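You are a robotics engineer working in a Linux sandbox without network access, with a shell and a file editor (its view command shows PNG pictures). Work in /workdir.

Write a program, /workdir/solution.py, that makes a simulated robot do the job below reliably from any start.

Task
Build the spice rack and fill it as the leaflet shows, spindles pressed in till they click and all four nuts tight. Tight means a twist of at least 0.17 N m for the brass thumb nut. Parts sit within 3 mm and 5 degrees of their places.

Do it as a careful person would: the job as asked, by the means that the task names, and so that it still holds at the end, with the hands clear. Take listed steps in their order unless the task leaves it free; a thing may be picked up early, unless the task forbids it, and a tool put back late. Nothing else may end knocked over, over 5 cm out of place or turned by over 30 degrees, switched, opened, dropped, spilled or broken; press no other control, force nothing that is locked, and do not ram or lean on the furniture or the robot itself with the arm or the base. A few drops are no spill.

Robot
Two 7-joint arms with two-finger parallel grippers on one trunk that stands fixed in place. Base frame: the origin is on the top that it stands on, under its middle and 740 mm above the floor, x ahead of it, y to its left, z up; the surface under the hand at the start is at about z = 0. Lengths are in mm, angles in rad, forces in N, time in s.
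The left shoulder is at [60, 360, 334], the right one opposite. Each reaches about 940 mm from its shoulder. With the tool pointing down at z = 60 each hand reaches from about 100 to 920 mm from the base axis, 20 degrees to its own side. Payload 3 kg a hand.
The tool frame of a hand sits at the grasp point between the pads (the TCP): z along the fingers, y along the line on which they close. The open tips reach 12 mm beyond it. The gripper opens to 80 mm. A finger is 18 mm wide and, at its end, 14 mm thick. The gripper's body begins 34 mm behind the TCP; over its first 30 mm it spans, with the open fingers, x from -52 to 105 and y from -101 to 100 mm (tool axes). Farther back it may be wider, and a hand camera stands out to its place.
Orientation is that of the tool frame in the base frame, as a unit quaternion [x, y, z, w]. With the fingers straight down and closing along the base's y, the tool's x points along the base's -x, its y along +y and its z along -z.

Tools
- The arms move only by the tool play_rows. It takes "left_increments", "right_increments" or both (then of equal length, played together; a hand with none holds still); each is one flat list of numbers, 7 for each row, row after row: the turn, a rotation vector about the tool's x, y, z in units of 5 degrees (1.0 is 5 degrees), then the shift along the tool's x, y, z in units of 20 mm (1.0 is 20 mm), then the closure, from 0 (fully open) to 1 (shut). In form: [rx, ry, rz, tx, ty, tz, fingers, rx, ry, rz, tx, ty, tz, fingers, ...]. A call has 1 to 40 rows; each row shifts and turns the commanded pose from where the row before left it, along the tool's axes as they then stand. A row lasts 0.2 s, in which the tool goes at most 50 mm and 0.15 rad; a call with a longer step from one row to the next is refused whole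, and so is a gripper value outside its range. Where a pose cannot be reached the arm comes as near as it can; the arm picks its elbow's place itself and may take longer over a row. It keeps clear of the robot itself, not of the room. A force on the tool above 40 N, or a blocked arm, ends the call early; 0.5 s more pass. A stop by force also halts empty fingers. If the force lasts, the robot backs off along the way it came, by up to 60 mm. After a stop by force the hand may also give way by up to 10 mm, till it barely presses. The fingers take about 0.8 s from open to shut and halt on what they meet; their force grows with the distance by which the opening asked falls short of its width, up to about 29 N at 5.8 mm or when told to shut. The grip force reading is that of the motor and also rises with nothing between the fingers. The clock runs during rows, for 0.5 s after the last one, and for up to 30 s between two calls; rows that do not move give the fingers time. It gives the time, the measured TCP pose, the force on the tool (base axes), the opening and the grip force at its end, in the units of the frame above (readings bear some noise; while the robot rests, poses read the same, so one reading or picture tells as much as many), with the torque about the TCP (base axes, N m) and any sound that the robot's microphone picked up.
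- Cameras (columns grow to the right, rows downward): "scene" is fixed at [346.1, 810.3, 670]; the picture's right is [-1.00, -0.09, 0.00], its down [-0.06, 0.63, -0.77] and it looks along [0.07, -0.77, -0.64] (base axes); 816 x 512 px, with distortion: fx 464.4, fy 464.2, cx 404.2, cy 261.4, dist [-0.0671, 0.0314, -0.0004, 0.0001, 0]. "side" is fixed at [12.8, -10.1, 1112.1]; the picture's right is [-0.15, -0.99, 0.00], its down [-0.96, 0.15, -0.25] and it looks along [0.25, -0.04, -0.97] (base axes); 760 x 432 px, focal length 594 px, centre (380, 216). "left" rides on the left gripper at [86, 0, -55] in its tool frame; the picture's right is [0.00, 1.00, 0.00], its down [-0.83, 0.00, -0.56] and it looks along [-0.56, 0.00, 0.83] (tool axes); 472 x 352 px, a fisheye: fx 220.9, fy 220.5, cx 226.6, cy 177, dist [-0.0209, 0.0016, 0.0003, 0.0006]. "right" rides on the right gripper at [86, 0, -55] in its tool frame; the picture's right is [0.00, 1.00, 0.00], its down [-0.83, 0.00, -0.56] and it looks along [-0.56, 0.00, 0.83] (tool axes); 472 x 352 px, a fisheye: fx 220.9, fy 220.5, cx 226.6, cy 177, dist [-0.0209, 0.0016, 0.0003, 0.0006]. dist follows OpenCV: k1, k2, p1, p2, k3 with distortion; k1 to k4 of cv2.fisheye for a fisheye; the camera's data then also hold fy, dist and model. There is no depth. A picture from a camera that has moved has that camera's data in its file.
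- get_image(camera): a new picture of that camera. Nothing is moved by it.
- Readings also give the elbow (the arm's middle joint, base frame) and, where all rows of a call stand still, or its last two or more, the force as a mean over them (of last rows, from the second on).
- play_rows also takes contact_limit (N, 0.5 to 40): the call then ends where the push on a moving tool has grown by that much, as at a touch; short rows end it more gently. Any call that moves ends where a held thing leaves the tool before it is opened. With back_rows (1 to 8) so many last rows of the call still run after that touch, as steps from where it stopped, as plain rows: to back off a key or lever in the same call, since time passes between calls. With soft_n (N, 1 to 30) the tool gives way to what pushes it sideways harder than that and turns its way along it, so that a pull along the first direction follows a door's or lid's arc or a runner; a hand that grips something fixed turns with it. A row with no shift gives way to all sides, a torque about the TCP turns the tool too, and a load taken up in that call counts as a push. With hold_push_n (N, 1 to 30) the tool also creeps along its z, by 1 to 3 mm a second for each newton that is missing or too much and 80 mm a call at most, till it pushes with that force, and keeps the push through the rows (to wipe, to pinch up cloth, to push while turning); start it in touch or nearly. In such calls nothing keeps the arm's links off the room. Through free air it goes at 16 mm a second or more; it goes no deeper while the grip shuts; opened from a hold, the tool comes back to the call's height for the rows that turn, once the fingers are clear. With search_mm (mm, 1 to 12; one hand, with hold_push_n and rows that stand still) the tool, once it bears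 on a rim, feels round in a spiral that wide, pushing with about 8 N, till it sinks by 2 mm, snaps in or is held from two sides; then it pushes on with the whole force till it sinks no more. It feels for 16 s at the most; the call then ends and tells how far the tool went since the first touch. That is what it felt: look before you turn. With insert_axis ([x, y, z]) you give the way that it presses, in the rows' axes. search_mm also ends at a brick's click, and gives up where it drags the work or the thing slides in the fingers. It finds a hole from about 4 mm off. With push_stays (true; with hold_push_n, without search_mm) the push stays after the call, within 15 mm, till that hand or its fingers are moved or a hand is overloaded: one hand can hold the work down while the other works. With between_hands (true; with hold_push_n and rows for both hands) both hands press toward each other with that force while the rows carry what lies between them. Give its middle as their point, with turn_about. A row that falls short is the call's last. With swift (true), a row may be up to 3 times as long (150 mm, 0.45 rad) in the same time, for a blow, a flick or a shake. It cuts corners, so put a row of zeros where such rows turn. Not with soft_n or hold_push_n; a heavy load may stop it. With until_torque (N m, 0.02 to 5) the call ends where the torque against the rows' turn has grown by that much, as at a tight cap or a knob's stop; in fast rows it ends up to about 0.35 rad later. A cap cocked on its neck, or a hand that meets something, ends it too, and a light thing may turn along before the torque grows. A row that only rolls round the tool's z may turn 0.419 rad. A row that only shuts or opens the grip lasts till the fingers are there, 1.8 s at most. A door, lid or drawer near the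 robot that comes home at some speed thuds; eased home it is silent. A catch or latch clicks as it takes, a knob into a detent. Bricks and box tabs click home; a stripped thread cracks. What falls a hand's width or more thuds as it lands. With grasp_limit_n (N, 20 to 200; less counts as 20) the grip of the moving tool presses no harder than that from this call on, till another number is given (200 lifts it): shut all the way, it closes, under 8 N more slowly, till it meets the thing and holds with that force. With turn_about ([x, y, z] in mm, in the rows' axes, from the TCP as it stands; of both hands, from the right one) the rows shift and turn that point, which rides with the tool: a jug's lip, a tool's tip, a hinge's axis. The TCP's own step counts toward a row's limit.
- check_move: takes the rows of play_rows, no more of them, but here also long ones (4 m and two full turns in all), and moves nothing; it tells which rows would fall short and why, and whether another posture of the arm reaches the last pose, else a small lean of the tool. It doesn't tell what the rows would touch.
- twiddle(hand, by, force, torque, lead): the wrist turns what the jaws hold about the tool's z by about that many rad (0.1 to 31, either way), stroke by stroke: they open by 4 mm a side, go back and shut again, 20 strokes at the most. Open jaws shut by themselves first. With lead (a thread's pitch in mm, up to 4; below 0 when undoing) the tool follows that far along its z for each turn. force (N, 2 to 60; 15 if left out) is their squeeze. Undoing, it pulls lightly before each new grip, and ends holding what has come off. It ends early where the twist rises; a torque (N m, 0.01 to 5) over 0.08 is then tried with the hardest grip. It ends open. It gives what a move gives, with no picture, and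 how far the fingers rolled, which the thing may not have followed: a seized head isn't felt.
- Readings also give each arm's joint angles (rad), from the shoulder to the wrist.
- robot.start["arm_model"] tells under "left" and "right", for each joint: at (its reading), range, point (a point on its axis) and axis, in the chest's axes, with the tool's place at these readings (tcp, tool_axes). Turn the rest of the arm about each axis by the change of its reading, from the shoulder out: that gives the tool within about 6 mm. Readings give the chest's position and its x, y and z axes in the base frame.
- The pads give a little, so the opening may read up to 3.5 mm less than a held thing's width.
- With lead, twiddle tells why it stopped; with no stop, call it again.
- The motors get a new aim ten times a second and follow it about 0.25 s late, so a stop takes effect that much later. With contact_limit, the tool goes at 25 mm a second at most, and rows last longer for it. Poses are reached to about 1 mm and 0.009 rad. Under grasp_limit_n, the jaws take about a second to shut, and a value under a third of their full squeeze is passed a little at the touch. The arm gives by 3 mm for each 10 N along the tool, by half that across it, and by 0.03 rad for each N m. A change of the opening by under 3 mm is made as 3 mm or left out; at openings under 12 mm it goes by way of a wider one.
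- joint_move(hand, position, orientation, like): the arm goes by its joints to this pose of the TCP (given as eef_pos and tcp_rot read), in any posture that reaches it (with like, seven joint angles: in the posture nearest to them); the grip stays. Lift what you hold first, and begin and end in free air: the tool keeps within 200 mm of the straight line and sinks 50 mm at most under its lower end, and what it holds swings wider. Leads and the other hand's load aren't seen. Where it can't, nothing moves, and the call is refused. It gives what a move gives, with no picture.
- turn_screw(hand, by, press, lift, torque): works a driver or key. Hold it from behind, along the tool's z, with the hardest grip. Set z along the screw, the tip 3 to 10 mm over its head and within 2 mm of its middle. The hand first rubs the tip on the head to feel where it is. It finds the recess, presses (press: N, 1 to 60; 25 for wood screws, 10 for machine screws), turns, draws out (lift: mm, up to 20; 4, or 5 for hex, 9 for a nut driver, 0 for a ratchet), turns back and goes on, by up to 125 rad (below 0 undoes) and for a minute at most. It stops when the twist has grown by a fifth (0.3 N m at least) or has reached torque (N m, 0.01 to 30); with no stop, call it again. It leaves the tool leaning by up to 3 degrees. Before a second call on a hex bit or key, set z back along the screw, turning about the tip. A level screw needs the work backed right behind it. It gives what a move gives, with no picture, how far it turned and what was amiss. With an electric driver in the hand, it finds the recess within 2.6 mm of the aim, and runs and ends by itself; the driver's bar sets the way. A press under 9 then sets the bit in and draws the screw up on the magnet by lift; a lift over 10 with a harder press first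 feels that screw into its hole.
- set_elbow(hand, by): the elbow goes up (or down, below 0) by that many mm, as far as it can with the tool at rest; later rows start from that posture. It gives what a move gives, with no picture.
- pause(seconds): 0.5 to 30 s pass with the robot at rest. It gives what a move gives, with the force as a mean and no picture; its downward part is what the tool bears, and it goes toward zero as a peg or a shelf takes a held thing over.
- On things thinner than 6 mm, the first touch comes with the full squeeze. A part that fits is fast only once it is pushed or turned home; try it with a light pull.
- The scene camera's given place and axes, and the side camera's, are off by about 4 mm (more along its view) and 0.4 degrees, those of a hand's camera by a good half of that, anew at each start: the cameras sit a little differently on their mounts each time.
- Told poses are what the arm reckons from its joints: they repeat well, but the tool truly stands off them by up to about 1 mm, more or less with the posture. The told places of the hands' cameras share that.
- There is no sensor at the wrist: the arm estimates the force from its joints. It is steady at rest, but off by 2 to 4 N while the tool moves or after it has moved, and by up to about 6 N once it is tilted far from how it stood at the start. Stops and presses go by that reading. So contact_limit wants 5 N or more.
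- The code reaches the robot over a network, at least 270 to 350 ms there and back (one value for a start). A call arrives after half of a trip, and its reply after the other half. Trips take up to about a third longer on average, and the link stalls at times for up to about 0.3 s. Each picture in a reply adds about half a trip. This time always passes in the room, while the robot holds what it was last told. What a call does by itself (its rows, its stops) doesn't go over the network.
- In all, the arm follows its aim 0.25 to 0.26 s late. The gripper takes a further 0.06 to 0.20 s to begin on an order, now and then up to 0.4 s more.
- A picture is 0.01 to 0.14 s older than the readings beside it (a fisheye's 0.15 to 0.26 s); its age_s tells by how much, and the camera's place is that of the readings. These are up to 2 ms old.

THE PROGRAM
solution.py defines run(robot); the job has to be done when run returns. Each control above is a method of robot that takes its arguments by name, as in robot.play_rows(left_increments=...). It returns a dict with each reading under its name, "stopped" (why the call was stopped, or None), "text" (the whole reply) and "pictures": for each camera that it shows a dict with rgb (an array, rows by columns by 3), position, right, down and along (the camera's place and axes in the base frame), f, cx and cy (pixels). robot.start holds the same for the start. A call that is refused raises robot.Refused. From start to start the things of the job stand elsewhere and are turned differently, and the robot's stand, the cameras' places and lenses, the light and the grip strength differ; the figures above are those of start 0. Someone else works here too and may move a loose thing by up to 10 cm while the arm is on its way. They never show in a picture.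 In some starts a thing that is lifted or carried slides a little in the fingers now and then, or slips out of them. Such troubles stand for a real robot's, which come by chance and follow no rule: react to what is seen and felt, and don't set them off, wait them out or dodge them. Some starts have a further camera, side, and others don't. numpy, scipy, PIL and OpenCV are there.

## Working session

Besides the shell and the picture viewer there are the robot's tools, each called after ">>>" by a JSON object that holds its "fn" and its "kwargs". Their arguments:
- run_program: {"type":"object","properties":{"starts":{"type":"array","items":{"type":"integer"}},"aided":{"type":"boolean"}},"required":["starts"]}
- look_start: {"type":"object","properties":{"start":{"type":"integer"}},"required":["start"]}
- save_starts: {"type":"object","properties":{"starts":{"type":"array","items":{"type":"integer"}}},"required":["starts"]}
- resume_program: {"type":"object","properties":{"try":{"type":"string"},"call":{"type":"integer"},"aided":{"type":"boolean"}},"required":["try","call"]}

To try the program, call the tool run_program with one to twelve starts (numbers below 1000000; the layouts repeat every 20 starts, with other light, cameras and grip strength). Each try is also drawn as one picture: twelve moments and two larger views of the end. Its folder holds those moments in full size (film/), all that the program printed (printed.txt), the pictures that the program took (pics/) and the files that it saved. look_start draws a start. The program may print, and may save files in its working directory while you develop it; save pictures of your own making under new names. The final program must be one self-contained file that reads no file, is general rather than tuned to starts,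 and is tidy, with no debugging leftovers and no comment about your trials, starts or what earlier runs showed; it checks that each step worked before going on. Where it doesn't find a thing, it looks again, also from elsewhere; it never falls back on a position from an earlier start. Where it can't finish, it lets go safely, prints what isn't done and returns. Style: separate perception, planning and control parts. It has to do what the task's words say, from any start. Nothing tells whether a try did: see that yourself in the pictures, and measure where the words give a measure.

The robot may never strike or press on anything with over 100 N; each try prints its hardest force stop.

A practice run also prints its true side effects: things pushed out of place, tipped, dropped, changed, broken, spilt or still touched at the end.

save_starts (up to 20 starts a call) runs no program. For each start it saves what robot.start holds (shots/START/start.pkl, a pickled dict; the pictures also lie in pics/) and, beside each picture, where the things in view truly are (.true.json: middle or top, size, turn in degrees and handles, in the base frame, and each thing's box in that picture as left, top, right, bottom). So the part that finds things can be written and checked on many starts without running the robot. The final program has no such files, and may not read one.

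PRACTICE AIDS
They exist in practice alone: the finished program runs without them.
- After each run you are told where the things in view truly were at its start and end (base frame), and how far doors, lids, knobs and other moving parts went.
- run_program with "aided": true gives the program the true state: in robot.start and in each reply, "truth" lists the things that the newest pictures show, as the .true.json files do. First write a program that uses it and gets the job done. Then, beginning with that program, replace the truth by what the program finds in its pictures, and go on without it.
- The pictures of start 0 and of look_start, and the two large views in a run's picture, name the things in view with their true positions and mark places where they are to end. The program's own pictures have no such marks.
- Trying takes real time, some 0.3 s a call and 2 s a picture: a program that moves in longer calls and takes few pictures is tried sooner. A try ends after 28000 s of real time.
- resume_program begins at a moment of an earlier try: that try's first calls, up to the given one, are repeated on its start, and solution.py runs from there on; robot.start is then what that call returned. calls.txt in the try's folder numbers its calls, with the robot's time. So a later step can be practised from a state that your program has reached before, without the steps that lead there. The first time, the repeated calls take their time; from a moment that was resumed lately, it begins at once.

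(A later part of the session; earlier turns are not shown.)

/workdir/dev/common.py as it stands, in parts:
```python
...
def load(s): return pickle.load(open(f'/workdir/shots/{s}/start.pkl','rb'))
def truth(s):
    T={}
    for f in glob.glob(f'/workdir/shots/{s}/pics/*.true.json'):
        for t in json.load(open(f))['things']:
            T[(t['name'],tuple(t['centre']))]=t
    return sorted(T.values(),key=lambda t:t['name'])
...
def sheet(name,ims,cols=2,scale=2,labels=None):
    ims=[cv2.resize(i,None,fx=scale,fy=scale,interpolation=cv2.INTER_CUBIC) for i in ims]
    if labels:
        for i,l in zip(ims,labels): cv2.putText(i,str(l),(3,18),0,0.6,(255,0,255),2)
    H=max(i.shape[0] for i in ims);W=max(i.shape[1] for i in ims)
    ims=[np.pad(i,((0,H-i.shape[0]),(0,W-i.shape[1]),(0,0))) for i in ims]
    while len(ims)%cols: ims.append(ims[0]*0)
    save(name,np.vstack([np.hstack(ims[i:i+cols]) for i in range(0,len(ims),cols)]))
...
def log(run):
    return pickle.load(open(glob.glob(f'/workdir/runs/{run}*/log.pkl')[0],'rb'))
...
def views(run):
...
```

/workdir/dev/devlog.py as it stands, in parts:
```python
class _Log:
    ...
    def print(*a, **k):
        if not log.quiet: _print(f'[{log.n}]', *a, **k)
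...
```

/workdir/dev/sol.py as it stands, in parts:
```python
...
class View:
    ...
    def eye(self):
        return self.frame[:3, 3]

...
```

```bash
cd /workdir; cat src/d_kinematics.py src/e_planning.py src/g_control.py
```

```text
# ======================================================================================================
# Planning: the arms' kinematics and bodies
# ======================================================================================================

WRIST_SWINGS = np.radians([0, 180, *np.outer([-1, 1], [4, 9, 16, 24, 34, 45, 58, 72, 90, 110, 130, 155]).ravel()])


def angle_about(axis, first, second):
    return np.arctan2((np.cross(first, second) * axis).sum(-1), (first * second).sum(-1))


def joint_angles(axes, tool):
    """The angle at each joint, from the axis before it to the one after it."""
    axes = np.broadcast_arrays(np.array([1.0, 0, 0]), *axes, tool[..., :3, 0])
    return np.stack([angle_about(axes[i], axes[i - 1], axes[i + 1]) for i in range(1, 8)], -1)


def row_of(start, end, count, radius):
    return [(*p, radius) for p in np.linspace(start, end, count)]


def hand_spheres(opening):
    """The hand in the tool frame: fingers, body, cable box, camera and flange."""
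    spheres = []
    for side in (-1, 1):
        y = side * (opening / 2 + 7)
        spheres += row_of((-3, y, 5), (-3, y, -11), 3, 7) + row_of((3, y, 5), (3, y, -11), 3, 7)
        spheres += [(0, y + side * 9, -25, 11)]
        spheres += row_of((side * 11, -91, -44), (side * 11, 91, -44), 15, 10.5)
        spheres += row_of((-40, side * 5, -52), (-40, side * 5, -66), 2, 14)
        spheres += [(0, side * 62, -122, 26)]
    spheres += row_of((0, -74, -76), (0, 74, -76), 7, 30)
    spheres += [(91, 0, -58, 22), (65, 0, -76, 10), (45, 0, -85, 10), (0, 0, -130, 46), (0, 0, -165, 46)]
    return np.array(spheres, float)


class Chain:
    """One arm's kinematics, for many postures at a time, and its links as spheres."""

    def __init__(self, model, chest):
        self.zero = np.array(model['at'], float)
        self.low, self.high = np.array(model['range'], float).T
        self.points = np.array(model['point'], float) + chest
        self.axes = unit(np.array(model['axis'], float))
        axes = Rotation.from_matrix(np.array(model['tool_axes'], float).T).as_matrix()
        self.tool = pose(np.array(model['tcp'], float) + chest, axes)
        self.shoulder = self.points[0]
        self.sense = self.axes[0, 2]
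        self.cross = np.array([np.cross(np.eye(3), a) for a in self.axes])
        self.links, self.body = self._link_spheres()
        self._wrist_and_elbow()
        x, y, height = self.shoulder
        self.stand = [cylinder(72, (0, 140), x=x, y=y), cylinder(58, (140, height), x=x, y=y),
                      box((x - 154, x), (y - 80, y + 80), (0, 110)), box((x - 130, x + 20), (y - 95, y + 95), (0, 35))]

    def _link_spheres(self):
        p, a = self.points, self.axes
        along = self.tool[:3, 2]
        forearm = unit(np.sign(a[4] @ (p[4] - p[3])) * a[4])
        upper = unit(p[2] - p[1])
        parts = [(0, row_of(p[1] - 72 * a[1], p[1] + 72 * a[1], 3, 60)),
                 (1, row_of(p[1] + 90 * upper, p[1] + 250 * upper, 4, 60)),
                 (2, row_of(p[3] - 58 * a[3], p[3] + 58 * a[3], 3, 58)),
                 (3, row_of(p[4] - 310 * forearm, p[4] - 215 * forearm, 3, 60)),
                 (4, row_of(p[4] - 160 * forearm + 62 * a[5], p[4] - 55 * forearm + 85 * a[5], 3, 42)
                  + row_of(p[4], p[4] + 76 * a[5], 2, 54)),
                 (5, row_of(self.tool[:3, 3] - 205 * along, self.tool[:3, 3] - 250 * along, 2, 50))]
        return (np.concatenate([[link] * len(s) for link, s in parts]), np.concatenate([s for _, s in parts]))

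    def motions(self, postures):
        """For each posture, how each link has moved from the model's posture."""
        angles = (postures - self.zero)[:, :, None, None]
        steps = np.zeros(postures.shape + (4, 4))
        rotations = np.eye(3) + np.sin(angles) * self.cross + (1 - np.cos(angles)) * (self.cross @ self.cross)
        steps[..., :3, :3] = rotations
        steps[..., :3, 3] = self.points - np.einsum('njab,jb->nja', rotations, self.points)
        steps[..., 3, 3] = 1
        for joint in range(1, 7):
            steps[:, joint] = steps[:, joint - 1] @ steps[:, joint]
        return steps

    def forward(self, postures):
        return self.motions(np.atleast_2d(postures))[:, 6] @ self.tool

    def spheres(self, postures, hand):
        """Centres of the links' spheres and of the hand's, for each posture."""
        motions = self.motions(np.atleast_2d(postures))
        frames = motions[:, self.links]
        links = np.einsum('nsab,sb->nsa', frames[..., :3, :3], self.body[:, :3]) + frames[..., :3, 3]
        tools = motions[:, 6] @ self.tool
        return links, hand[:, :3] @ tools[:, :3, :3].transpose(0, 2, 1) + tools[:, None, :3, 3]

    def solve(self, goals, seeds, rounds=30):
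        """Postures near the seeds that put the tool at the goals, and which of them do."""
        postures = np.array(seeds, float)
        for _ in range(rounds + 1):
            motions = self.motions(postures)
            tools = motions[:, 6] @ self.tool
            miss = np.hstack([(goals[:, :3, 3] - tools[:, :3, 3]) / 300,
                              rotation_vector(goals[:, :3, :3] @ tools[:, :3, :3].transpose(0, 2, 1))])
            reached = np.abs(miss).max(1) < 1e-3
            if reached.all():
                break
            axes = np.einsum('njab,jb->nja', motions[..., :3, :3], self.axes)
            points = np.einsum('njab,jb->nja', motions[..., :3, :3], self.points) + motions[..., :3, 3]
            columns = np.concatenate([np.cross(axes, tools[:, None, :3, 3] - points) / 300, axes], 2)
            gram = columns.transpose(0, 2, 1) @ columns + 2e-3 * np.eye(6)
            step = (columns @ np.linalg.solve(gram, miss[..., None]))[..., 0]
            step /= np.maximum(np.abs(step).max(1, keepdims=True) / 0.45, 1)
            postures = np.clip(postures + step, self.low + 0.04, self.high - 0.04)
        return postures, reached

    def _wrist_and_elbow(self):
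        """The wrist's place in the tool frame, and a table of the arm's triangle over the elbow's angle."""
        p, a = self.points, self.axes
        wrist = p[4] + (p[5] - p[4]) @ a[4] * a[4]
        x, y, z = carry(inverse(self.tool), wrist)
        self.wrist_out, self.wrist_back = np.hypot(x, y), -z
        self.wrist_sense = np.sign(a[5] @ np.cross(self.tool[:3, 2], wrist - self.tool[:3, 3]))
        bends = Rotation.from_rotvec((self.zero[3] - np.linspace(3.1, 0.55, 80))[:, None] * a[3])
        spans = bends.apply(self.shoulder - p[3]) + p[3] - wrist
        self.triangle = (np.linalg.norm(spans, axis=1), angle_about(a[3], unit(spans), a[4]),
                         angle_about(a[3], unit(spans), bends.apply(a[2])))

    def postures_for(self, goals):
        """Closed-form postures for each goal, with the wrist set all round the tool; NaN where there is none."""
        along = goals[:, None, :3, 2]
        flange = goals[:, None, :3, 3] - self.wrist_back * along
        side = unit(np.cross(along, self.shoulder - flange))
        out = np.cos(WRIST_SWINGS)[:, None] * np.cross(side, along) + np.sin(WRIST_SWINGS)[:, None] * side
        sixth = self.wrist_sense * np.cross(along, out)
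        span = self.shoulder - flange - self.wrist_out * out
        lengths, *angles = self.triangle
        fore, upper = (np.interp(np.linalg.norm(span, axis=-1, keepdims=True), lengths, np.unwrap(angle), np.nan, np.nan)
                       for angle in angles)
        span = unit(span)
        across = np.cross(sixth, span)
        cosine = np.cos(fore) / (np.linalg.norm(across, axis=-1, keepdims=True) + 1e-9)
        sine = np.sqrt(np.where(np.abs(cosine) < 1, 1 - cosine ** 2, np.nan))
        found = []
        for branch in (1, -1):
            fifth = cosine * np.cross(unit(across), sixth) + branch * sine * unit(across)
            fourth = unit(np.cross(span, fifth)) * np.sign(np.sin(fore))
            third = np.cos(upper) * span + np.sin(upper) * np.cross(fourth, span)
            for flip in (1, -1):
                second = flip * unit(np.cross(self.axes[0], third))
                seventh = along * np.sign(self.axes[6] @ self.tool[:3, 2])
                found.append(joint_angles([self.axes[0], second, third, fourth, fifth, sixth, seventh], goals[:, None]))
        postures = np.concatenate(found, 1) + self.zero - joint_angles(self.axes, self.tool)
        middle = (self.low + self.high) / 2
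        return (postures - middle + np.pi) % (2 * np.pi) - np.pi + middle

    def slack(self, postures):
        return np.minimum(postures - self.low, self.high - postures)


# ======================================================================================================
# Planning: free space, postures and routes
# ======================================================================================================

POLE = [cylinder(52, (0, 70)), box((-130, 76), 60, (0, 140)),
        cylinder(26, (0, 1000)).moved(shift(z=120) @ turn(y=-0.23))]
WALL = box((790, 900), 4000, (-100, 2000))


def gap_to_solids(centres, radii, solids):
    """The least gap between any solid and the spheres of each row."""
    gaps = np.full(len(centres), 200.0)
    low, high = centres.min((0, 1)), centres.max((0, 1))
    for solid in solids:
        middle = solid.frame[:3, 3]
        if np.linalg.norm(middle - np.clip(middle, low, high)) - np.linalg.norm(solid.half) < 120:
            gaps = np.minimum(gaps, (solid.distance(centres) - radii).min(1))
    return gaps


def gap_to_spheres(centres, radii, others, other_radii):
    squares = ((centres ** 2).sum(-1)[:, :, None] + (others ** 2).sum(-1)[:, None]
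               - 2 * centres @ others.transpose(0, 2, 1))
    return (np.sqrt(np.maximum(squares, 0)) - radii[:, None] - other_radii).min((1, 2))


def shortfall(value, least, ample):
    """Nothing for an ample value, rising to 1 at the least allowed, infinite below that."""
    return np.where(value < least, np.inf, np.clip((ample - value) / (ample - least), 0, 1) ** 2)


def joint_strain(chain, postures):
    """How near postures come to the joints' limits, and how far they are from a plain elbow-up one."""
    strain = (shortfall(chain.slack(postures).min(-1), 0.06, 0.3) + shortfall(postures[..., 3], 0.62, 1.0)
              + 0.3 * np.abs(postures[..., [2, 4]]).sum(-1))
    return np.where(np.isnan(strain), np.inf, strain)


def posture_distance(first, second):
    return np.linalg.norm((first - second) * (1, 1, 0.8, 0.8, 0.5, 0.5, 0.2), axis=-1)


class Space:
    """What one arm has to keep clear of: things, the table, itself and the other arm."""

    def __init__(self, chain, other, things, other_posture=None):
        self.chain, self.things = chain, list(things)
        self.fixed = POLE + other.stand + [cylinder(60, (274, 400), x=other.shoulder[0], y=other.shoulder[1])]
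        self.other = None
        if other_posture is not None:
            hand = hand_spheres(80)
            self.other = (np.concatenate(other.spheres(other_posture, hand), 1),
                          np.concatenate([other.body[:, 3], hand[:, 3]]))

    def hand_gaps(self, tools, hand):
        """Gap from the hand's body and fingers to the things, for tool poses alone."""
        centres = hand[:, :3] @ tools[:, :3, :3].transpose(0, 2, 1) + tools[:, None, :3, 3]
        body = hand[:, 2] < -30
        above = (centres[:, body, 2] - hand[body, 3]).min(1)
        return np.minimum(gap_to_solids(centres, hand[:, 3], self.things), above)

    def gaps(self, postures, hand):
        """Gaps of the hand to the room, of the links to the room, and of all to the robot itself."""
        chain = self.chain
        links, tool = chain.spheres(postures, hand)
        radii, far = chain.body[:, 3], chain.links >= 2
        of_hand = np.minimum(gap_to_solids(tool, hand[:, 3], self.things + [WALL]), (tool[..., 2] - hand[:, 3]).min(1))
        of_links = np.minimum(gap_to_solids(links[:, far], radii[far], self.things + [WALL]),
                              (links[..., 2] - radii).min(1))
        outer = np.concatenate([links[:, chain.links >= 4], tool], 1)
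        outer_radii = np.concatenate([radii[chain.links >= 4], hand[:, 3]])
        inner = chain.links <= 1
        own = np.minimum.reduce([gap_to_solids(outer, outer_radii, chain.stand + self.fixed),
                                 gap_to_solids(links[:, far], radii[far], chain.stand + self.fixed),
                                 gap_to_spheres(outer, outer_radii, links[:, inner], radii[inner])])
        if self.other is not None:
            every = np.concatenate([links, tool], 1)
            own = np.minimum(own, gap_to_spheres(every, np.concatenate([radii, hand[:, 3]]), *self.other))
        return of_hand, of_links, own

    def strain(self, postures, hand):
        """How awkward each posture is; infinite where it cannot be used."""
        _, of_links, own = self.gaps(postures, hand)
        return shortfall(of_links, 10, 40) + 2 * shortfall(own, 12, 55) + joint_strain(self.chain, postures)

    def reach(self, strokes, hand):
        """For each stroke (tool poses that follow each other), the easiest postures and their strain."""
        strokes = np.asarray(strokes)
        choices = self.chain.postures_for(strokes[:, 0])
        least = joint_strain(self.chain, choices)
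        order = np.argsort(least, 1)
        best = np.zeros(strokes.shape[:2] + (7,))
        strains = np.full(len(strokes), np.inf)
        for ranks in (order[:, :1], order[:, 1:5], order[:, 5:24]):
            which, column = np.nonzero(np.take_along_axis(least, ranks, 1) < strains[:, None] - 0.1)
            postures = choices[which, ranks[which, column]][:, None]
            strain = np.zeros(len(which))
            for index in range(strokes.shape[1]):
                if not len(which):
                    break
                solved, good = self.chain.solve(strokes[which, index], postures[:, -1], 10)
                good &= np.abs(solved - postures[:, -1]).max(1) < 1.0
                strain = np.maximum(strain, self.strain(solved, hand))
                good &= strain < strains[which]
                postures = np.concatenate([postures, solved[:, None]], 1)[good]
                which, strain = which[good], strain[good]
            for row, found, value in zip(which, postures, strain):
                if value < strains[row]:
                    best[row], strains[row] = found[1:], value
        return best, strains

    def route(self, start, goal, hand, seed=0):
        """Postures that lead from the start to the goal by straight joint moves, or None."""
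        ends = np.array([start, goal])
        at_ends = np.array(self.gaps(ends, hand)).T
        lean = max(np.arccos(-self.chain.forward(ends)[:, 2, 2].clip(-1, 1)).max() + 0.25, 0.9)

        def clear(postures):
            away = np.abs(postures[:, None] - ends).max(2)[:, :, None]
            needed = np.minimum((at_ends - 3 + 50 * away).min(1), (25, 30, 25))
            upright = self.chain.forward(postures)[:, 2, 2] < -np.cos(lean)
            return (np.array(self.gaps(postures, hand)).T >= needed).all(1) & upright

        def free(first, second):
            return clear(np.linspace(first, second, int(np.abs(second - first).max() / 0.04) + 2)).all()

        if free(start, goal):
            return [goal]
        stops = self._stops(ends, np.random.default_rng(seed))
        nodes = np.concatenate([ends, stops[clear(stops)]])
        lengths = posture_distance(nodes[:, None], nodes) + 0.3
        known = set()
        for _ in range(250):
            before = dijkstra(np.where(np.isfinite(lengths), lengths, 0), indices=1, return_predecessors=True)[1]
            path = [0]
            while path[-1] > 1 or len(path) == 1:
                path.append(before[path[-1]])
            if path[-1] < 0:
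                return None
            for edge in zip(path, path[1:]):
                if edge not in known and not free(nodes[edge[0]], nodes[edge[1]]):
                    lengths[edge] = lengths[edge[::-1]] = np.inf
                    break
                known.add(edge)
            else:
                return list(nodes[path[1:]])
        return None

    def _stops(self, ends, random):
        """Postures to pass through: above both ends, above the way between them, and round about."""
        chain = self.chain
        shares = np.concatenate([np.repeat([0, 1], 14), random.uniform(0, 1, 24)])[:, None]
        postures = ends[0] + shares * (ends[1] - ends[0])
        goals = chain.forward(postures)
        goals[:, 2, 3] += np.resize([40, 80, 130, 200, 260], len(goals))
        loose = np.arange(len(goals)) % 14 >= 4
        goals[loose, :2, 3] += random.normal(0, 80, (loose.sum(), 2))
        raised = chain.solve(goals, postures)[0]
        choices = chain.postures_for(goals)
        easy = np.nan_to_num(choices[np.arange(len(goals)), joint_strain(chain, choices).argmin(1)])
        scattered = raised + random.normal(0, 0.25, raised.shape)
        return np.clip(np.concatenate([raised, easy[::2], scattered[::2]]), chain.low + 0.1, chain.high - 0.1)


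def resting_postures(chain):
    """High, folded postures in which an arm is out of the other's way."""
    outward = np.sign(chain.shoulder[1]) * chain.sense
    return np.array([[outward * bearing, -0.45, 0, 1.75, 0, 1.6, -0.8] for bearing in (0.6, 0.0, 1.1, 1.6, 2.2, -0.5)])


# ======================================================================================================
# Control
# ======================================================================================================

class Setback(Exception):
    """A step did not work; it may be tried again after a new look."""


class Arm:
    """One arm: its readings, its moves and its camera."""

    def __init__(self, robot, name, readings):
        self.robot, self.name, self.readings = robot, name, readings
        model = robot.start['arm_model'][name]
        self.chain = Chain(model, np.array(robot.start['chest position'], float))
        self.lens = Lens(robot.start['pictures'][name], self.tool)
        self.aim = self.tool
        self.closure = 0.0

    def reading(self, name):
        return np.array(self.readings[f'{self.name}_{name}'], float)

    @property
    def tool(self):
        return pose(self.reading('eef_pos'), Rotation.from_quat(self.reading('tcp_rot')).as_matrix())

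    @property
    def posture(self):
        return self.reading('joint angles')

    @property
    def opening(self):
        return float(self.reading('opening'))

    def call(self, control, **arguments):
        try:
            reply = getattr(self.robot, control)(**arguments)
        except self.robot.Refused as refusal:
            raise Setback(f'{control} was refused: {refusal}')
        self.readings.update(reply)
        return reply

    def play(self, poses, **options):
        """Leads the tool through the poses, one row each."""
        poses = list(poses)
        while True:
            rows = []
            for goal in poses[:40]:
                step = inverse(self.aim) @ goal
                rows += [*rotation_vector(step[:3, :3]) / np.radians(5), *step[:3, 3] / 20, self.closure]
                self.aim = goal
            reply = self.call('play_rows', **{f'{self.name}_increments': [float(v) for v in rows]}, **options)
            distance, angle = apart(self.aim, self.tool)
            if reply['stopped'] or distance > 12 or angle > 0.1:
                self.aim = self.tool
                return reply
            poses = poses[40:]
            if not poses:
                return reply

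    def line(self, goal, step=30.0, **options):
        """Moves the tool straight to a pose, by at most `step` in each row."""
        start = self.aim
        spin = rotation_vector(start[:3, :3].T @ goal[:3, :3])
        count = int(max(apart(start, goal)[0] / step, np.linalg.norm(spin) / 0.12)) + 1
        shares = np.arange(1, count + 1) / count
        return self.play([pose(start[:3, 3] + s * (goal[:3, 3] - start[:3, 3]), (start @ turn(*s * spin))[:3, :3])
                          for s in shares], **options)

    def follow(self, postures):
        """Goes by the joints through the postures, in legs that keep the tool near their chords."""
        for goal in postures:
            start = self.posture
            path = self.chain.forward(np.linspace(start, goal, 9))[:, :3, 3]
            bow = np.linalg.norm(path - np.linspace(path[0], path[-1], 9), axis=1).max()
            legs = int(max(np.sqrt(bow / 45), np.abs(goal - start)[:6].max() / 1.6)) + 1
            for posture in np.linspace(start, goal, legs + 1)[1:]:
                tool = self.chain.forward(posture)[0]
                try:
                    reply = self.call('joint_move', hand=self.name, position=tool[:3, 3].tolist(), like=posture.tolist(),
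                                      orientation=Rotation.from_matrix(tool[:3, :3]).as_quat().tolist())
                    self.aim = tool
                except Setback:
                    way = self.chain.forward(np.linspace(self.posture, posture, 60))
                    pace = max(apart(*pair)[0] / 35 + apart(*pair)[1] / 0.12 for pair in zip(way, way[1:]))
                    reply = self.play(way[::-max(int(1 / max(pace, 0.01)), 1)][::-1])
                if reply['stopped'] or apart(tool, self.tool)[0] > 8:
                    self.aim = self.tool
                    raise Setback(f'the {self.name} arm was stopped on its way: {reply["stopped"]}')

    def open_to(self, width):
        self.closure = float(np.clip(1 - width / 80, 0, 1))
        return self.play([self.aim])

    def look(self):
        picture = self.call('get_image', camera=self.name)['pictures'][self.name]
        return View(picture, self.lens, self.tool, self.opening)
```

```bash
cd /workdir; cat dev/common.py dev/devlog.py dev/mock.py dev/t_survey.py dev/build.sh
```

```text
import pickle, json, glob, numpy as np, cv2
from PIL import Image
def load(s): return pickle.load(open(f'/workdir/shots/{s}/start.pkl','rb'))
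def truth(s):
    T={}
    for f in glob.glob(f'/workdir/shots/{s}/pics/*.true.json'):
        for t in json.load(open(f))['things']:
            T[(t['name'],tuple(t['centre']))]=t
    return sorted(T.values(),key=lambda t:t['name'])
def save(name,img,scale=1):
    if scale!=1: img=cv2.resize(img,None,fx=scale,fy=scale,interpolation=cv2.INTER_CUBIC)
    Image.fromarray(np.ascontiguousarray(img).astype(np.uint8)).save('/workdir/dev/'+name)
import os
def pic(run,n):
    f=sorted(glob.glob(f'/workdir/runs/{run}*/pics/{n:03d}_*.png'))[0] if isinstance(n,int) else glob.glob(f'/workdir/runs/{run}*/pics/{n}.png')[0]
    d=json.load(open(f[:-4]+'.json')); d={k:(np.array(v) if isinstance(v,list) else v) for k,v in d.items()}
    d['rgb']=np.array(Image.open(f).convert('RGB')); return d
def sheet(name,ims,cols=2,scale=2,labels=None):
    ims=[cv2.resize(i,None,fx=scale,fy=scale,interpolation=cv2.INTER_CUBIC) for i in ims]
    if labels:
        for i,l in zip(ims,labels): cv2.putText(i,str(l),(3,18),0,0.6,(255,0,255),2)
    H=max(i.shape[0] for i in ims);W=max(i.shape[1] for i in ims)
    ims=[np.pad(i,((0,H-i.shape[0]),(0,W-i.shape[1]),(0,0))) for i in ims]
    while len(ims)%cols: ims.append(ims[0]*0)
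    save(name,np.vstack([np.hstack(ims[i:i+cols]) for i in range(0,len(ims),cols)]))
def project(c,P):
    P=np.asarray(P,float)-c['position']
    x,y,z=P@c['right'],P@c['down'],P@c['along']
    if c.get('model')=='fisheye':
        r=np.hypot(x,y)+1e-12; th=np.arctan2(r,z); k=c['dist']; t2=th*th
        s=th*(1+t2*(k[0]+t2*(k[1]+t2*(k[2]+t2*k[3]))))/r
        a,b=x*s,y*s
    else:
        a,b=x/z,y/z
        if 'dist' in c:
            k1,k2,p1,p2,k3=c['dist']; r2=a*a+b*b; m=1+r2*(k1+r2*(k2+r2*k3))
            a,b=a*m+2*p1*a*b+p2*(r2+2*a*a), b*m+p1*(r2+2*b*b)+2*p2*a*b
    return np.stack([c['cx']+c['f']*a,c['cy']+c.get('fy',c['f'])*b],-1)
def plane(c,o,u,v,ur,vr,res):
    U,V=np.meshgrid(np.arange(ur[0],ur[1],res),np.arange(vr[1],vr[0],-res))
    P=np.array(o)+U[...,None]*np.array(u)+V[...,None]*np.array(v)
    q=project(c,P).astype(np.float32)
    return cv2.remap(c['rgb'],q[...,0],q[...,1],cv2.INTER_CUBIC)
def top(c,x,y,yaw,z,ur,vr,res,grid=10):
    a=np.radians(yaw); im=plane(c,[x,y,z],[np.cos(a),np.sin(a),0],[-np.sin(a),np.cos(a),0],ur,vr,res)
    if grid:
      for u in range(int(np.ceil(ur[0]/grid))*grid,ur[1],grid):
        for v in range(int(np.ceil(vr[0]/grid))*grid,vr[1],grid):
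            cv2.circle(im,(int(round((u-ur[0])/res)),int(round((vr[1]-v)/res))),2 if u==0 or v==0 else 1,(0,0,255),-1)
    return im
from scipy.optimize import least_squares
def tri(obs):
    r=least_squares(lambda P:np.concatenate([project(c,P)-np.array(u) for c,u in obs]),[300,0,50.])
    return np.round(r.x,1),np.round(np.abs(r.fun).max(),1)
def onz(c,u,z):
    r=least_squares(lambda P:project(c,[P[0],P[1],z])-np.array(u),c['position'][:2]+c['along'][:2]*100); return np.round(r.x,1)
def log(run):
    return pickle.load(open(glob.glob(f'/workdir/runs/{run}*/log.pkl')[0],'rb'))
def pics(run):
    return [list(r['pictures'].values())[0] for n,k,r in log(run)[1] if n=='get_image']
def views(run):
    import sol
    st,items=log(run); rd=dict(st)
    class R: start=st
    A={h:sol.Arm(R,h,rd) for h in('left','right')}; V=[]
    for i,(n,k,r) in enumerate(items):
        if isinstance(r,str): continue
        rd.update(r)
        if n=='get_image' and k['camera'] in A:
            a=A[k['camera']]; v=sol.View(r['pictures'][a.name],a.lens,a.tool,a.opening); v.name=a.name; v.call=i+1; v.truth=r.get('truth'); V.append(v)
    return V,A,st
def draw(v,solids,others=(),scale=2,reach=3):
    import sol
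    im=cv2.resize(v.rgb,None,fx=scale,fy=scale,interpolation=cv2.INTER_CUBIC)
    e=sol.Edges(v,list(solids),list(others)+v.hand(),reach,{})
    m=e.misses(np.eye(4),None)
    for p,f,d in zip(v.pixels(e.points),e.found,m):
        cv2.circle(im,tuple(np.round((p+.5)*scale-.5).astype(int).tolist()),1,(0,255,0) if f and abs(d)<1.2 else (255,0,0) if f else (0,0,255),-1)
    return im
def rect(v,F,ur,vr,res,grid=10):
    "picture on the plane xy of frame F"
    import sol
    U,W=np.meshgrid(np.arange(ur[0],ur[1],res),np.arange(vr[1],vr[0],-res))
    q=v.pixels(sol.carry(F,np.stack([U,W,0*U],-1))).astype(np.float32)
    im=cv2.remap(v.rgb,q[...,0],q[...,1],cv2.INTER_CUBIC)
    for u in range(int(np.ceil(ur[0]/grid))*grid,int(ur[1]),grid):
        for w in range(int(np.ceil(vr[0]/grid))*grid,int(vr[1]),grid):
            cv2.circle(im,(int(round((u-ur[0])/res)),int(round((vr[1]-w)/res))),2 if u==0 or w==0 else 1,(0,0,255),-1)
    return im
def fitdims(make,p0,views,others=(),rounds=4,reach=(6,3,2,2)):
    "make(p)->solids; fits p by edges"
    import sol
    p=np.array(p0,float)
    for r in reach:
        S=make(p); E=[]
        for v in views:
            for i,s in enumerate(S):
                if s.colour is None: continue
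                rest=[sol.Solid(x.frame,x.half,x.is_round,None) if j!=i else x for j,x in enumerate(S)]
                e=sol.Edges(v,rest,list(others)+v.hand(),r,{}); E.append((i,e,s.local(e.points)/s.half))
        def res(q):
            S=make(q)
            return np.concatenate([(e.places-(e.normals*e.view.pixels(sol.carry(S[i].frame,l*S[i].half))).sum(1))[e.found] for i,e,l in E]+[(q-p0)*.02])
        o=least_squares(res,p,loss='cauchy',f_scale=r/4); p=o.x
    return np.round(p,2),round(float(np.median(np.abs(o.fun))),2)
def calibrated(run,S0,last=27):
    import sol
    V,A,st=views(run)
    for h in A:
        vs=[v for v in V if v.name==h and v.call<last and v.eye[2]<300]
        A[h].shelf=sol.Fit(sol.SHAPES['shelf'],S0,vs,[],sol.STANDING,(10,6,3,2,2),calibrate=True).frame
    return {v.call:v for v in V},A
NAMES={'rack shelf board':'shelf','gallery spindle':'spindle','brass thumb nut':'nut','paprika jar':'red jar','turmeric jar':'yellow jar','oregano jar':'green jar','pepper jar':'black jar'}
def true_things(s):
    import sol
    out=[]
    for t in truth(s%20):
        k=NAMES.get(t['name'],t['name'])
        out.append(sol.Thing(k,sol.on_table(*t['centre'][:2],np.radians(t['yaw']+(90 if k=='end board' else 0)),t['foot_top_z'][0])))
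        if k=='back board': out.append(sol.Thing('holder',out[-1].frame@sol.shift(z=-16)))
    return out


class _Log:
    def __init__(s, robot):
        import time, pickle, glob
        s._r = robot; s.start = robot.start; s.Refused = robot.Refused; s.items = []; s.t0 = time.time(); s.n = 0; s.old = []
        replay = globals().get('REPLAY')
        if replay:
            s.start, items = pickle.load(open(glob.glob(f'/workdir/runs/{replay[0]}*/log.pkl')[0], 'rb')); s.old = items[:replay[1]]
        s.quiet = bool(s.old)
    def __getattr__(s, name):
        def f(**k):
            s.n += 1
            if s.n <= len(s.old):
                n0, k0, r = s.old[s.n - 1]
                if n0 != name: raise RuntimeError(f'replay mismatch at {s.n}: {name} vs {n0}')
                s.items.append((n0, k0, r)); s.quiet = s.n < len(s.old)
                if isinstance(r, str): raise s._r.Refused(r)
                return r
            try: r = getattr(s._r, name)(**k)
            except s._r.Refused as e:
                s.items.append((name, k, str(e))); print(f'REFUSED', name, e); raise
            s.items.append((name, k, r))
            extra = [l for l in r['text'].split('\n') if l and not l.startswith(('time', 'left_', 'right_', 'chest', 'left joints', 'right joints', 'taken', 'truth', 'stops so far'))]
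            if r.get('stopped') and r['stopped'] not in ' '.join(extra): extra.append('stopped: ' + r['stopped'])
            extra = [e for e in extra if 'by as much as was asked' not in e or not globals().get('NOTOUCH')]
            if extra: print(f' {name}:', ' | '.join(extra).replace('the twist at the wrist rose to the torque asked for','torque').replace('the commanded pose now lies on the row\'s line, as far along as the tool got','').replace('the force on the tool changed by as much as was asked;','touch')[:400])
            return r
        return f
    def dump(s):
        import pickle, time
        items = [(n, k, r if isinstance(r, str) or n == 'get_image' else {a: b for a, b in r.items() if a != 'pictures'}) for n, k, r in s.items]
        pickle.dump((s.start, items), open('log.pkl', 'wb')); print('calls %d real time %.0f, cpu %.0f' % (s.n, time.time() - s.t0, time.process_time()))


_run = run
_print = print
def run(robot):
    global print
    log = _Log(robot)
    def print(*a, **k):
        if not log.quiet: _print(f'[{log.n}]', *a, **k)
    try: _run(log)
    except Exception:
        import traceback; _print(traceback.format_exc()[-1200:])
    finally: log.dump()
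import sys,importlib.util,numpy as np,os,pickle,glob
from scipy.spatial.transform import Rotation
import common
def module():
    spec=importlib.util.spec_from_file_location('S','/workdir/solution.py'); S=importlib.util.module_from_spec(spec); spec.loader.exec_module(S); return S
class Mock:
    class Refused(Exception): pass
    def __init__(s,S,start):
        s.S=S; s.start=start; s.rd={k:v for k,v in start.items() if k not in('pictures','arm_model')}
        s.A={h:S.Arm(s,h,s.rd) for h in('left','right')}; s.aim={h:a.tool for h,a in s.A.items()}
    def put(s,h,q):
        T=s.A[h].chain.forward(q)[0]; s.rd[h+'_joint angles']=list(q); s.rd[h+'_eef_pos']=T[:3,3].tolist(); s.rd[h+'_tcp_rot']=Rotation.from_matrix(T[:3,:3]).as_quat().tolist()
    def reply(s,**k): return {**s.rd,'stopped':None,'text':'','pictures':{},**k}
    def play_rows(s,**k):
        S=s.S
        for h,a in s.A.items():
            for r in np.reshape(k.get(h+'_increments',[]),(-1,7)):
                s.aim[h]=s.aim[h]@S.pose(r[3:6]*20,Rotation.from_rotvec(r[:3]*np.radians(5)).as_matrix())
                q,ok=a.chain.solve(s.aim[h][None],a.posture[None]); s.put(h,q[0]); s.rd[h+'_opening']=80*(1-r[6])
                if not ok[0]: print('MOCK: row falls short')
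        return s.reply()
    def joint_move(s,hand,position,orientation,like):
        s.put(hand,np.array(like)); s.aim[hand]=s.A[hand].tool; return s.reply()
    def get_image(s,camera):
        p=dict(s.start['pictures'][camera]); a=s.A[camera]; C=a.tool@a.lens.seat
        p.update(position=C[:3,3],right=C[:3,0],down=C[:3,1],along=C[:3,2],rgb=p['rgb']*0+150); return s.reply(pictures={camera:p})
    def __getattr__(s,n): return lambda **k:s.reply()
if __name__=='__main__':
    os.makedirs('/tmp/mock',exist_ok=True); os.chdir('/tmp/mock'); S=module(); st=common.load(int(sys.argv[1])); m=Mock(S,st)
    rp=getattr(S,'REPLAY',None) or getattr(S,'FROM',None)
    if rp:
        for n,k,r in common.log(rp[0])[1][:rp[1]]:
            if not isinstance(r,str): m.rd.update({a:b for a,b in r.items() if a not in('pictures','text')})
        m.aim={h:a.tool for h,a in m.A.items()}
    if getattr(S,'FROM',None): m.start={**st,**m.rd}
    S.run(m)
def eye_pose(arm,eye,heading,lean=0.0):
    cam=on_table(*eye[:2],heading+np.pi/2,eye[2])@turn(x=np.pi)@turn(x=-lean)
    return cam@inverse(arm.lens.seat)
def run(robot):
    rd=dict(robot.start); A={h:Arm(robot,h,rd) for h in('left','right')}
    keep=[box((-100,800),2000,(0,130)),box((540,800),2000,(0,280))]
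    H=hand_spheres(80)
    oth=lambda a:A['left' if a.name=='right' else 'right']
    def go(a,q):
        r=Space(a.chain,oth(a).chain,keep,oth(a).posture).route(a.posture,q,H); a.follow(r)
    for a in A.values():
        a.line(shift(z=420-a.tool[2,3])@a.tool,45)
    go(A['right'],resting_postures(A['right'].chain)[0])
    sh=[t for t in robot.start['truth'] if 'shelf' in t['name']]
    for a in A.values():
        s=1 if a.name=='left' else -1
        sp=Space(a.chain,oth(a).chain,keep,oth(a).posture)
        for x,y in ((170,50),(400,90),(400,330),(350,560),(130,650)):
            hd=np.arctan2(s*y-a.chain.shoulder[1],x-60)
            Q,c=sp.reach([[eye_pose(a,(x,s*y,420),hd)]],H)
            go(a,Q[0,0]); a.look()
        if sh:
            x,y=sh[0]['centre'][:2]; hd=np.arctan2(y-a.chain.shoulder[1],x-60)
            keep[0]=box((-100,800),2000,(0,100))
            for d in (-2.2,-0.75,0.75,2.2):
                T=on_table(x,y,hd+d,150)@turn(y=np.pi)@shift(x=-20)
                Q,c=sp.reach([[T]],H)
                if np.isfinite(c[0]): go(a,Q[0,0]); a.look()
        go(a,resting_postures(a.chain)[0])
#!/bin/bash
# usage: build.sh [tail files in dev/...]   (no args = final file)
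cd /workdir; cat src/*.py > dev/sol.py; cp dev/sol.py solution.py
for f in "$@"; do cat dev/$f.py >> solution.py; done
python3 -m py_compile solution.py
```

```bash
cd /workdir; cat dev/t_mech.py dev/t_nut.py; ls runs shots | head -80
```

```text
import sys; sys.path.insert(0,'/workdir/dev')
import common
NAMES={'rack shelf board':'shelf','gallery spindle':'spindle','brass thumb nut':'nut','paprika jar':'red jar','turmeric jar':'yellow jar','oregano jar':'green jar','pepper jar':'black jar'}
def true_things(s):
    out=[]
    for t in common.truth(s):
        k=NAMES.get(t['name'],t['name'])
        out.append(Thing(k,on_table(*t['centre'][:2],np.radians(t['yaw']+(90 if k=='end board' else 0)),t['foot_top_z'][0])))
    return out
DOWN=turn(y=np.pi)
def up(T,z): return shift(z=z)@T
class M:
    def __init__(m,robot,s):
        m.rd=dict(robot.start); m.A={h:Arm(robot,h,m.rd) for h in('left','right')}
        m.things=true_things(s); m.shelf=m.of('shelf')[0]
        m.things.append(Thing('holder',m.of('back board')[0].frame@shift(z=-16)))
        m.extra=[box((540,800),2000,(0,280))]
    def of(m,k): return [t for t in m.things if t.kind==k]
    def oth(m,a): return m.A['left' if a.name=='right' else 'right']
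    def solids(m,*skip): return [s for t in m.things if t not in skip for s in t.solids()]
    def space(m,a,*skip,other=True): return Space(a.chain,m.oth(a).chain,m.solids(*skip)+m.extra,m.oth(a).posture if other else None)
    def hand(m,a,held=None):
        H=hand_spheres(a.opening)
        if held is not None: H=np.concatenate([H]+[s.moved(held[1]).spheres() for s in held[0].shape])
        return H
    def goq(m,a,q,held=None):
        r=m.space(a,*([held[0]] if held else [])).route(a.posture,q,m.hand(a,held)); a.follow(r)
    def go(m,a,T,held=None):
        Q,c=m.space(a).reach([[T]],hand_spheres(a.opening)); assert np.isfinite(c[0])
        m.goq(a,Q[0,0],held)
    def park(m,a):
        q=resting_postures(a.chain)[0]
        if np.abs(a.posture-q).max()>.1: m.goq(a,q)
    def calibrate(m,a):
        m.park(m.oth(a)); x,y=m.shelf.frame[:2,3]; hd=np.arctan2(y-a.chain.shoulder[1],x-60); vs=[]
        for d in (-2.2,-0.75,0.75,2.2):
            m.go(a,on_table(x,y,hd+d,150)@DOWN@shift(x=-20)); vs.append(a.look())
        f=Fit(m.shelf.shape,m.shelf.frame,vs,m.solids(m.shelf),STANDING,(10,6,3,2,2),calibrate=True)
        m.shelf.frame=f.frame; a.shelf=f.frame; print('cal',np.round(f.values[6:],2))
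    def choose(m,t,grasps,targets,opening,arms=('left','right')):
        best=None; H=hand_spheres(opening)
        C=[(g,p) for g in grasps for p in targets]
        for h in arms:
            a=m.A[h]; sp=m.space(a,t,other=False)
            P=np.array([t.frame@g for g,p in C]); L=np.array([p@g for g,p in C])
            gap=np.minimum(sp.hand_gaps(P,H),sp.hand_gaps(L,H)+3)
            Q1,c1=sp.reach([[up(T,80),T] for T in P],H); Q2,c2=sp.reach([[up(T,80 if t.kind!='end board' else 100),T] for T in L],H)
            c=c1+c2+shortfall(gap,2,10)+2*np.array([np.pi-tilt_of(g) for g,p in C]); i=c.argmin()
            if best is None or c[i]<best[0]: best=(c[i],a,C[i][0],C[i][1],Q1[i,0],Q2[i,0],gap[i])
        print(t.kind,best[1].name,'cost %.2f gap %.1f'%(best[0],best[6])); return best[1:6]
    def say(m,a,tag,ref=None):
        T=a.tool if ref is None else inverse(ref)@a.tool
        print(tag,np.round(T[:3,3],1),'r',np.round(rotation_vector((inverse(a.aim)@a.tool)[:3,:3])*100,1),'o',a.opening,'F',a.reading('ft_force'))
    def show(m,a,t,g,yaw=0.0,zs=(0,),dist=130):
        b=m.oth(a); s=1 if b.name=='left' else -1; held=(t,inverse(g))
        for z in zs:
            P=on_table(420,-s*100,yaw,400); m.go(a,P@g,held)
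            eye=P[:3,3]+[0,s*dist,z]; al=unit(P[:3,3]+[0,0,t.shape[0].half[2]]-eye); dn=unit(np.array([0,0,1.])-al*al[2])*-1
            best=None
            for roll in (0,np.pi/2,-np.pi/2,np.pi):
                T=pose(eye,np.column_stack([np.cross(dn,al),dn,al]))@turn(z=roll)@inverse(b.lens.seat)
                Q,c=m.space(b).reach([[shift(y=s*120)@T,T]],hand_spheres(80))
                if (best is None or c[0]<best[0]) and m.space(b,t).route(b.posture,Q[0,0],hand_spheres(80)) is not None: best=(c[0],Q[0,0],T)
            if best is None or not np.isfinite(best[0]): print('no side view'); continue
            r=m.space(b,t).route(b.posture,best[1],hand_spheres(80))
            if r is None: print('no route'); continue
            q0=b.posture; b.follow(r); T0=b.aim; b.line(best[2]); b.look(); b.line(T0); b.follow(r[-2::-1]+[q0])
    def pick(m,t,grasps,targets,opening,free=STANDING,lift=80,arms=('left','right'),show=None):
        a,g,p,q1,q2=m.choose(t,grasps,targets,opening,arms)
        m.park(m.oth(a)); vs=[]
        for k in (1,-1):
            Q,c=m.space(a).reach([[up(t.frame@shift(z=g[2,3])@turn(z=k*np.pi/2)@DOWN@shift(x=-30),100)]],hand_spheres(80))
            if np.isfinite(c[0]): m.goq(a,Q[0,0]); vs.append(a.look()); break
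        m.goq(a,q1); a.open_to(opening); vs.append(a.look())
        f=Fit(t.shape,t.frame,vs,m.solids(t),free); print('fit',np.round(f.values[:6],1),'%.2f'%f.share)
        t.frame=f.frame
        if t.kind=='spindle':
            h=m.of('holder')[0]; f=Fit(h.shape,h.frame,vs,m.solids(h),STANDING); h.frame=f.frame
            x=np.round((inverse(h.frame)@t.frame)[0,3]/50)*50; new=(h.frame@shift(x,48,6))[:3,3]; print('holder',np.round(new-t.frame[:3,3],1)); t.frame[:3,3]=new
        T=t.frame@g
        a.line(up(T,25)); a.line(T,10,contact_limit=12); a.look(); a.open_to(0); m.say(a,'grip',t.frame)
        a.look(); a.line(up(a.aim,20),5); a.line(up(a.aim,lift-20),20); a.look()
        if show: m.show(a,t,g,*show)
        m.goq(a,q2,(t,inverse(g))); a.look()
        return a,g,a.shelf@inverse(m.shelf.frame)@p
    def leave(m,a,t,p,opening,lift=80):
        a.open_to(opening); a.look(); a.aim=a.aim; a.line(up(a.aim,lift),20); a.look(); t.frame=p
def both(T): return [T,turn(z=np.pi)@T]
def ring(T,n=12): return [turn(z=2*np.pi*i/n)@T for i in range(n)]
def lower(m,a,T,above,limit=8,deeper=3):
    S=a.shelf
    a.line(up(T,above)); a.look()
    a.line(up(T,-deeper),5,contact_limit=limit); m.say(a,'down',S); a.look()



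def resume(robot):
    rd=dict(robot.start); st=common.log('010')[0]; robot.start=st
    m=M(robot,5); m.rd.update({k:v for k,v in rd.items() if k.startswith(('left_','right_'))})
    V,B=common.calibrated('010',m.shelf.frame)
    for h,a in m.A.items(): a.lens=B[h].lens; a.shelf=B[h].shelf; a.aim=a.tool; a.closure=0 if a.opening>78 else 1-a.opening/80
    m.shelf.frame=B['right'].shelf
    D=on_table(*SHELF[:2],np.radians(SHELF[2]))@inverse(m.shelf.frame); m.shelf.frame=D@m.shelf.frame
    for a in m.A.values(): a.shelf=D@a.shelf
    return m
def reshelf(m,a):
    v=a.look(); others=[t for t in m.things if t is not m.shelf]
    f=Fit(m.shelf.shape,a.shelf,[v],m.solids(m.shelf),STANDING,(4,2,2)); print('shelf',np.round(f.values[[0,1,5]],1),f.count); return f.frame
def run(robot):
    m=resume(robot); A=m.A; S=m.shelf.frame; step=0
    def todo():
        nonlocal step; step+=1
        return FIRST<=step<=LAST
    t=m.of('back board')[0]; t.frame=S@shift(0,38,12)
    for i,(t,x) in enumerate(zip(m.of('spindle')[::-1],SPINDLE_X)):
      if not todo(): t.frame=S@shift(x,-38,8)
      else:
        G=[g@turn(y=k) for k in (0,.15,-.15,.3,-.3) for g in ring(shift(z=54)@DOWN,8)]
        a,g,p=m.pick(t,G,[S@shift(x,-38,8)@turn(z=k*np.pi/2) for k in range(4)],30,STANDING_ROUND)
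        old=a.shelf; a.shelf=reshelf(m,a); p=a.shelf@inverse(old)@p
        if i==1:
            for ax in (0,1):
                out=[]
                for d in (-3,-2,-1,1,2,3):
                    off=a.shelf[:3,ax]*d; T=shift(*off)@p@g
                    a.line(up(T,14)); r=a.line(up(T,5),2,contact_limit=6); L=inverse(a.shelf)@a.tool@inverse(g); out.append(np.round(L[:3,3]-[0,-38,18],1).tolist()); a.line(up(a.aim,8))
                print(out)
        lower(m,a,p@g,16)
        a.line(up(p@g,-10),2,contact_limit=25)
        m.say(a,'push',a.shelf); a.look()
        m.leave(a,t,p,30)
    for t,x in zip(m.of('end board'),(127,-127)):
      if not todo(): t.frame=S@shift(x,0,18)@turn(z=np.pi/2)
      else:
        G=[g@turn(y=k) for k in (0,.15,-.15,.3,-.3) for g in both(shift(z=44)@DOWN)]
        a,g,p=m.pick(t,G,[S@shift(x,0,18)@turn(z=k*np.pi/2) for k in (1,-1)],44,lift=100,show=(0,(-50,),110) if x>0 else None)
        old=a.shelf; a.shelf=reshelf(m,a); p=a.shelf@inverse(old)@p
        lower(m,a,p@g,76); m.leave(a,t,p,36)
    for k,y in (('grooved rail',38),('bored rail',-38)):
      t=m.of(k)[0]
      if not todo(): t.frame=S@shift(0,y,68)
      else:
        G=[g@turn(y=k) for k in (0,.15,-.15) for x in (0,) for g in both(shift(x=x,z=13.5)@DOWN)]
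        a,g,p=m.pick(t,G,[S@shift(0,y,68)@turn(z=k*np.pi) for k in (0,1)],40,lift=100,show=(0,(-70,),130))
        old=a.shelf; a.shelf=reshelf(m,a); p=a.shelf@inverse(old)@p
        lower(m,a,p@g,26); m.leave(a,t,p,36)
    m.things.append(Thing('nut',on_table(414,-173)))
    for t,(x,y) in zip(m.of('nut'),((127,38),(127,-38),(-127,-38),(-127,38))):
      if not todo(): t.frame=S@shift(x,y,78)
      else:
        a,g,p=m.pick(t,ring(shift(z=14)@DOWN,8),[S@shift(x,y,78)@turn(z=k*np.pi/4) for k in range(8)],40,STANDING_ROUND,lift=100,show=(0,(-20,),90) if step==8 else None)
        old=a.shelf; a.shelf=reshelf(m,a); p=a.shelf@inverse(old)@p
        lower(m,a,p@g,16,6)
        if STOP: return
def run(robot):
    m=resume(robot); a=m.A['left']; a.closure=1.0
    def tr():
        r=robot.get_image(camera='side'); T=r['truth']; T=T['things'] if isinstance(T,dict) else T
        r2=robot.get_image(camera='left'); T=T+list(r2['truth'])
        s=[t for t in T if 'shelf' in t['name']]; n=[t for t in T if 'nut' in t['name'] and t['centre'][2]>50]
        return (s[0]['centre'][:2],s[0]['yaw']) if s else None,(n[0]['centre'][2],n[0]['yaw']) if n else None
    def tw(**k):
        r=a.call('twiddle',hand='left',**k); a.aim=a.tool; a.closure=1-a.opening/80
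        print(k.get('torque'),np.round((inverse(a.shelf)@a.tool)[:3,3],1),'t',r['time'],tr()); return r
    for i in range(4):
        if tw(by=31.0,lead=1.0,torque=0.12)['stopped']: break
    for q in (.17,.22,.28,.35,.5):
        tw(by=1.5,torque=q)
runs:
002_start0
003_start0
004_start0
005_start0
006_start1
006_start10
006_start11
006_start12
006_start2
006_start3
006_start4
006_start5
006_start6
006_start7
006_start8
006_start9
007_start5
008_start5
009_start5
010_start5
011_start5
012_start5
013_start5
014_start5
015_start5
016_start5
017_start5
018_start5

shots:
0
1
10
11
12
13
14
15
16
17
18
19
2
3
4
5
6
7
8
9
```

View /workdir/start0/pics/000_scene.png

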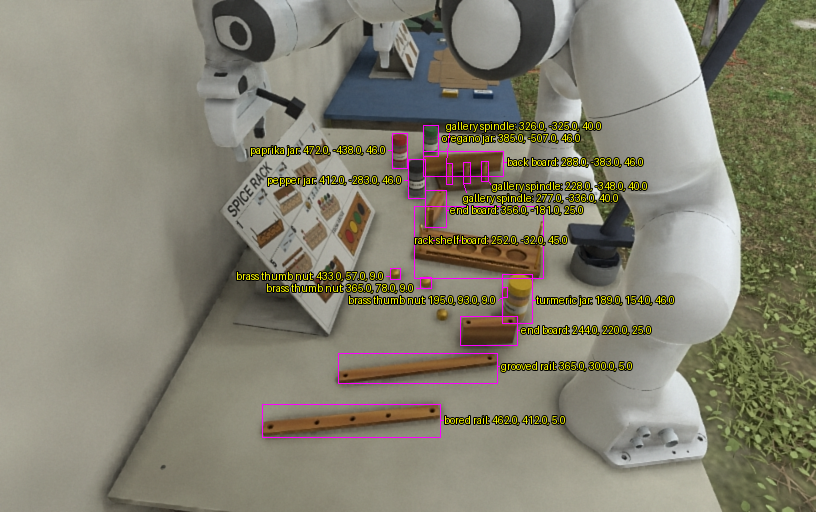

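```bash
cd /workdir/dev; cat > s1.py <<'E'
from common import *
import sol
V,A,st=views('006_start1')
print([(v.name,v.call,np.round(v.eye)) for v in V])
sheet('o.png',[v.rgb for v in V if v.eye[2]>300],4,0.9)
for t in truth(1): print(t['name'],t['centre'],t['yaw'],t.get('size'))
E
python3 s1.py
```

```text
[]Traceback (most recent call last):
  File "/workdir/dev/s1.py", line 5, in <module>
    sheet('o.png',[v.rgb for v in V if v.eye[2]>300],4,0.9)
    ~~~~~^^^^^^^^^^^^^^^^^^^^^^^^^^^^^^^^^^^^^^^^^^^^^^^^^^
  File "/workdir/dev/common.py", line 22, in sheet
    H=max(i.shape[0] for i in ims);W=max(i.shape[1] for i in ims)
ValueError: max() iterable argument is empty
```

```bash
cd /workdir/dev; python3 - <<'E'
s=open('common.py').read()
s=s.replace("""    return pickle.load(open(glob.glob(f'/workdir/runs/{run}*/log.pkl')[0],'rb'))""","""    return pickle.load(open((glob.glob(f'/workdir/runs/{run}/log.pkl') or glob.glob(f'/workdir/runs/{run}*/log.pkl'))[0],'rb'))""")
open('common.py','w').write(s)
E
python3 s1.py
```

```text
[('left', 7, array([169.,  50., 420.])), ('left', 9, array([400.,  90., 420.])), ('left', 11, array([400., 330., 420.])), ('left', 13, array([350., 560., 420.])), ('left', 15, array([130., 650., 420.])), ('left', 20, array([ 298., -227.,  204.])), ('left', 22, array([ 265., -147.,  204.])), ('left', 24, array([ 179., -173.,  204.])), ('left', 26, array([ 197., -258.,  205.])), ('right', 34, array([170., -50., 420.])), ('right', 36, array([401., -90., 421.])), ('right', 38, array([ 401., -329.,  420.])), ('right', 40, array([ 350., -559.,  420.])), ('right', 42, array([ 130., -649.,  420.]))]
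back board [257.0, -465.0, 46.0] 18.0 [226.0, 9.0, 60.0]
bored rail [179.0, 85.0, 5.0] 11.0 [276.0, 20.0, 10.0]
brass thumb nut [135.0, -96.0, 9.0] -52.0 [22.0, 22.0, 17.0]
brass thumb nut [345.0, -48.0, 9.0] 26.0 [22.0, 22.0, 17.0]
brass thumb nut [134.0, -48.0, 9.0] -106.0 [22.0, 22.0, 17.0]
end board [97.0, -175.0, 25.0] -1.0 [22.0, 96.0, 50.0]
end board [365.0, -592.0, 25.0] -43.0 [22.0, 96.0, 50.0]
gallery spindle [194.0, -436.0, 40.0] -72.0 [14.0, 14.0, 68.0]
gallery spindle [242.0, -420.0, 40.0] -72.0 [14.0, 14.0, 68.0]
gallery spindle [289.0, -404.0, 40.0] -72.0 [14.0, 14.0, 68.0]
grooved rail [294.0, 257.0, 5.0] -17.0 [276.0, 20.0, 10.0]
oregano jar [-21.0, -488.0, 46.0] -52.0 [44.0, 44.0, 92.0]
paprika jar [257.0, -568.0, 46.0] 47.0 [44.0, 44.0, 92.0]
pepper jar [352.0, -251.0, 46.0] -14.0 [44.0, 44.0, 92.0]
rack shelf board [236.0, -206.0, 45.0] -90.0 [276.0, 96.0, 89.0]
turmeric jar [336.0, -113.0, 46.0] -57.0 [44.0, 44.0, 92.0]
```

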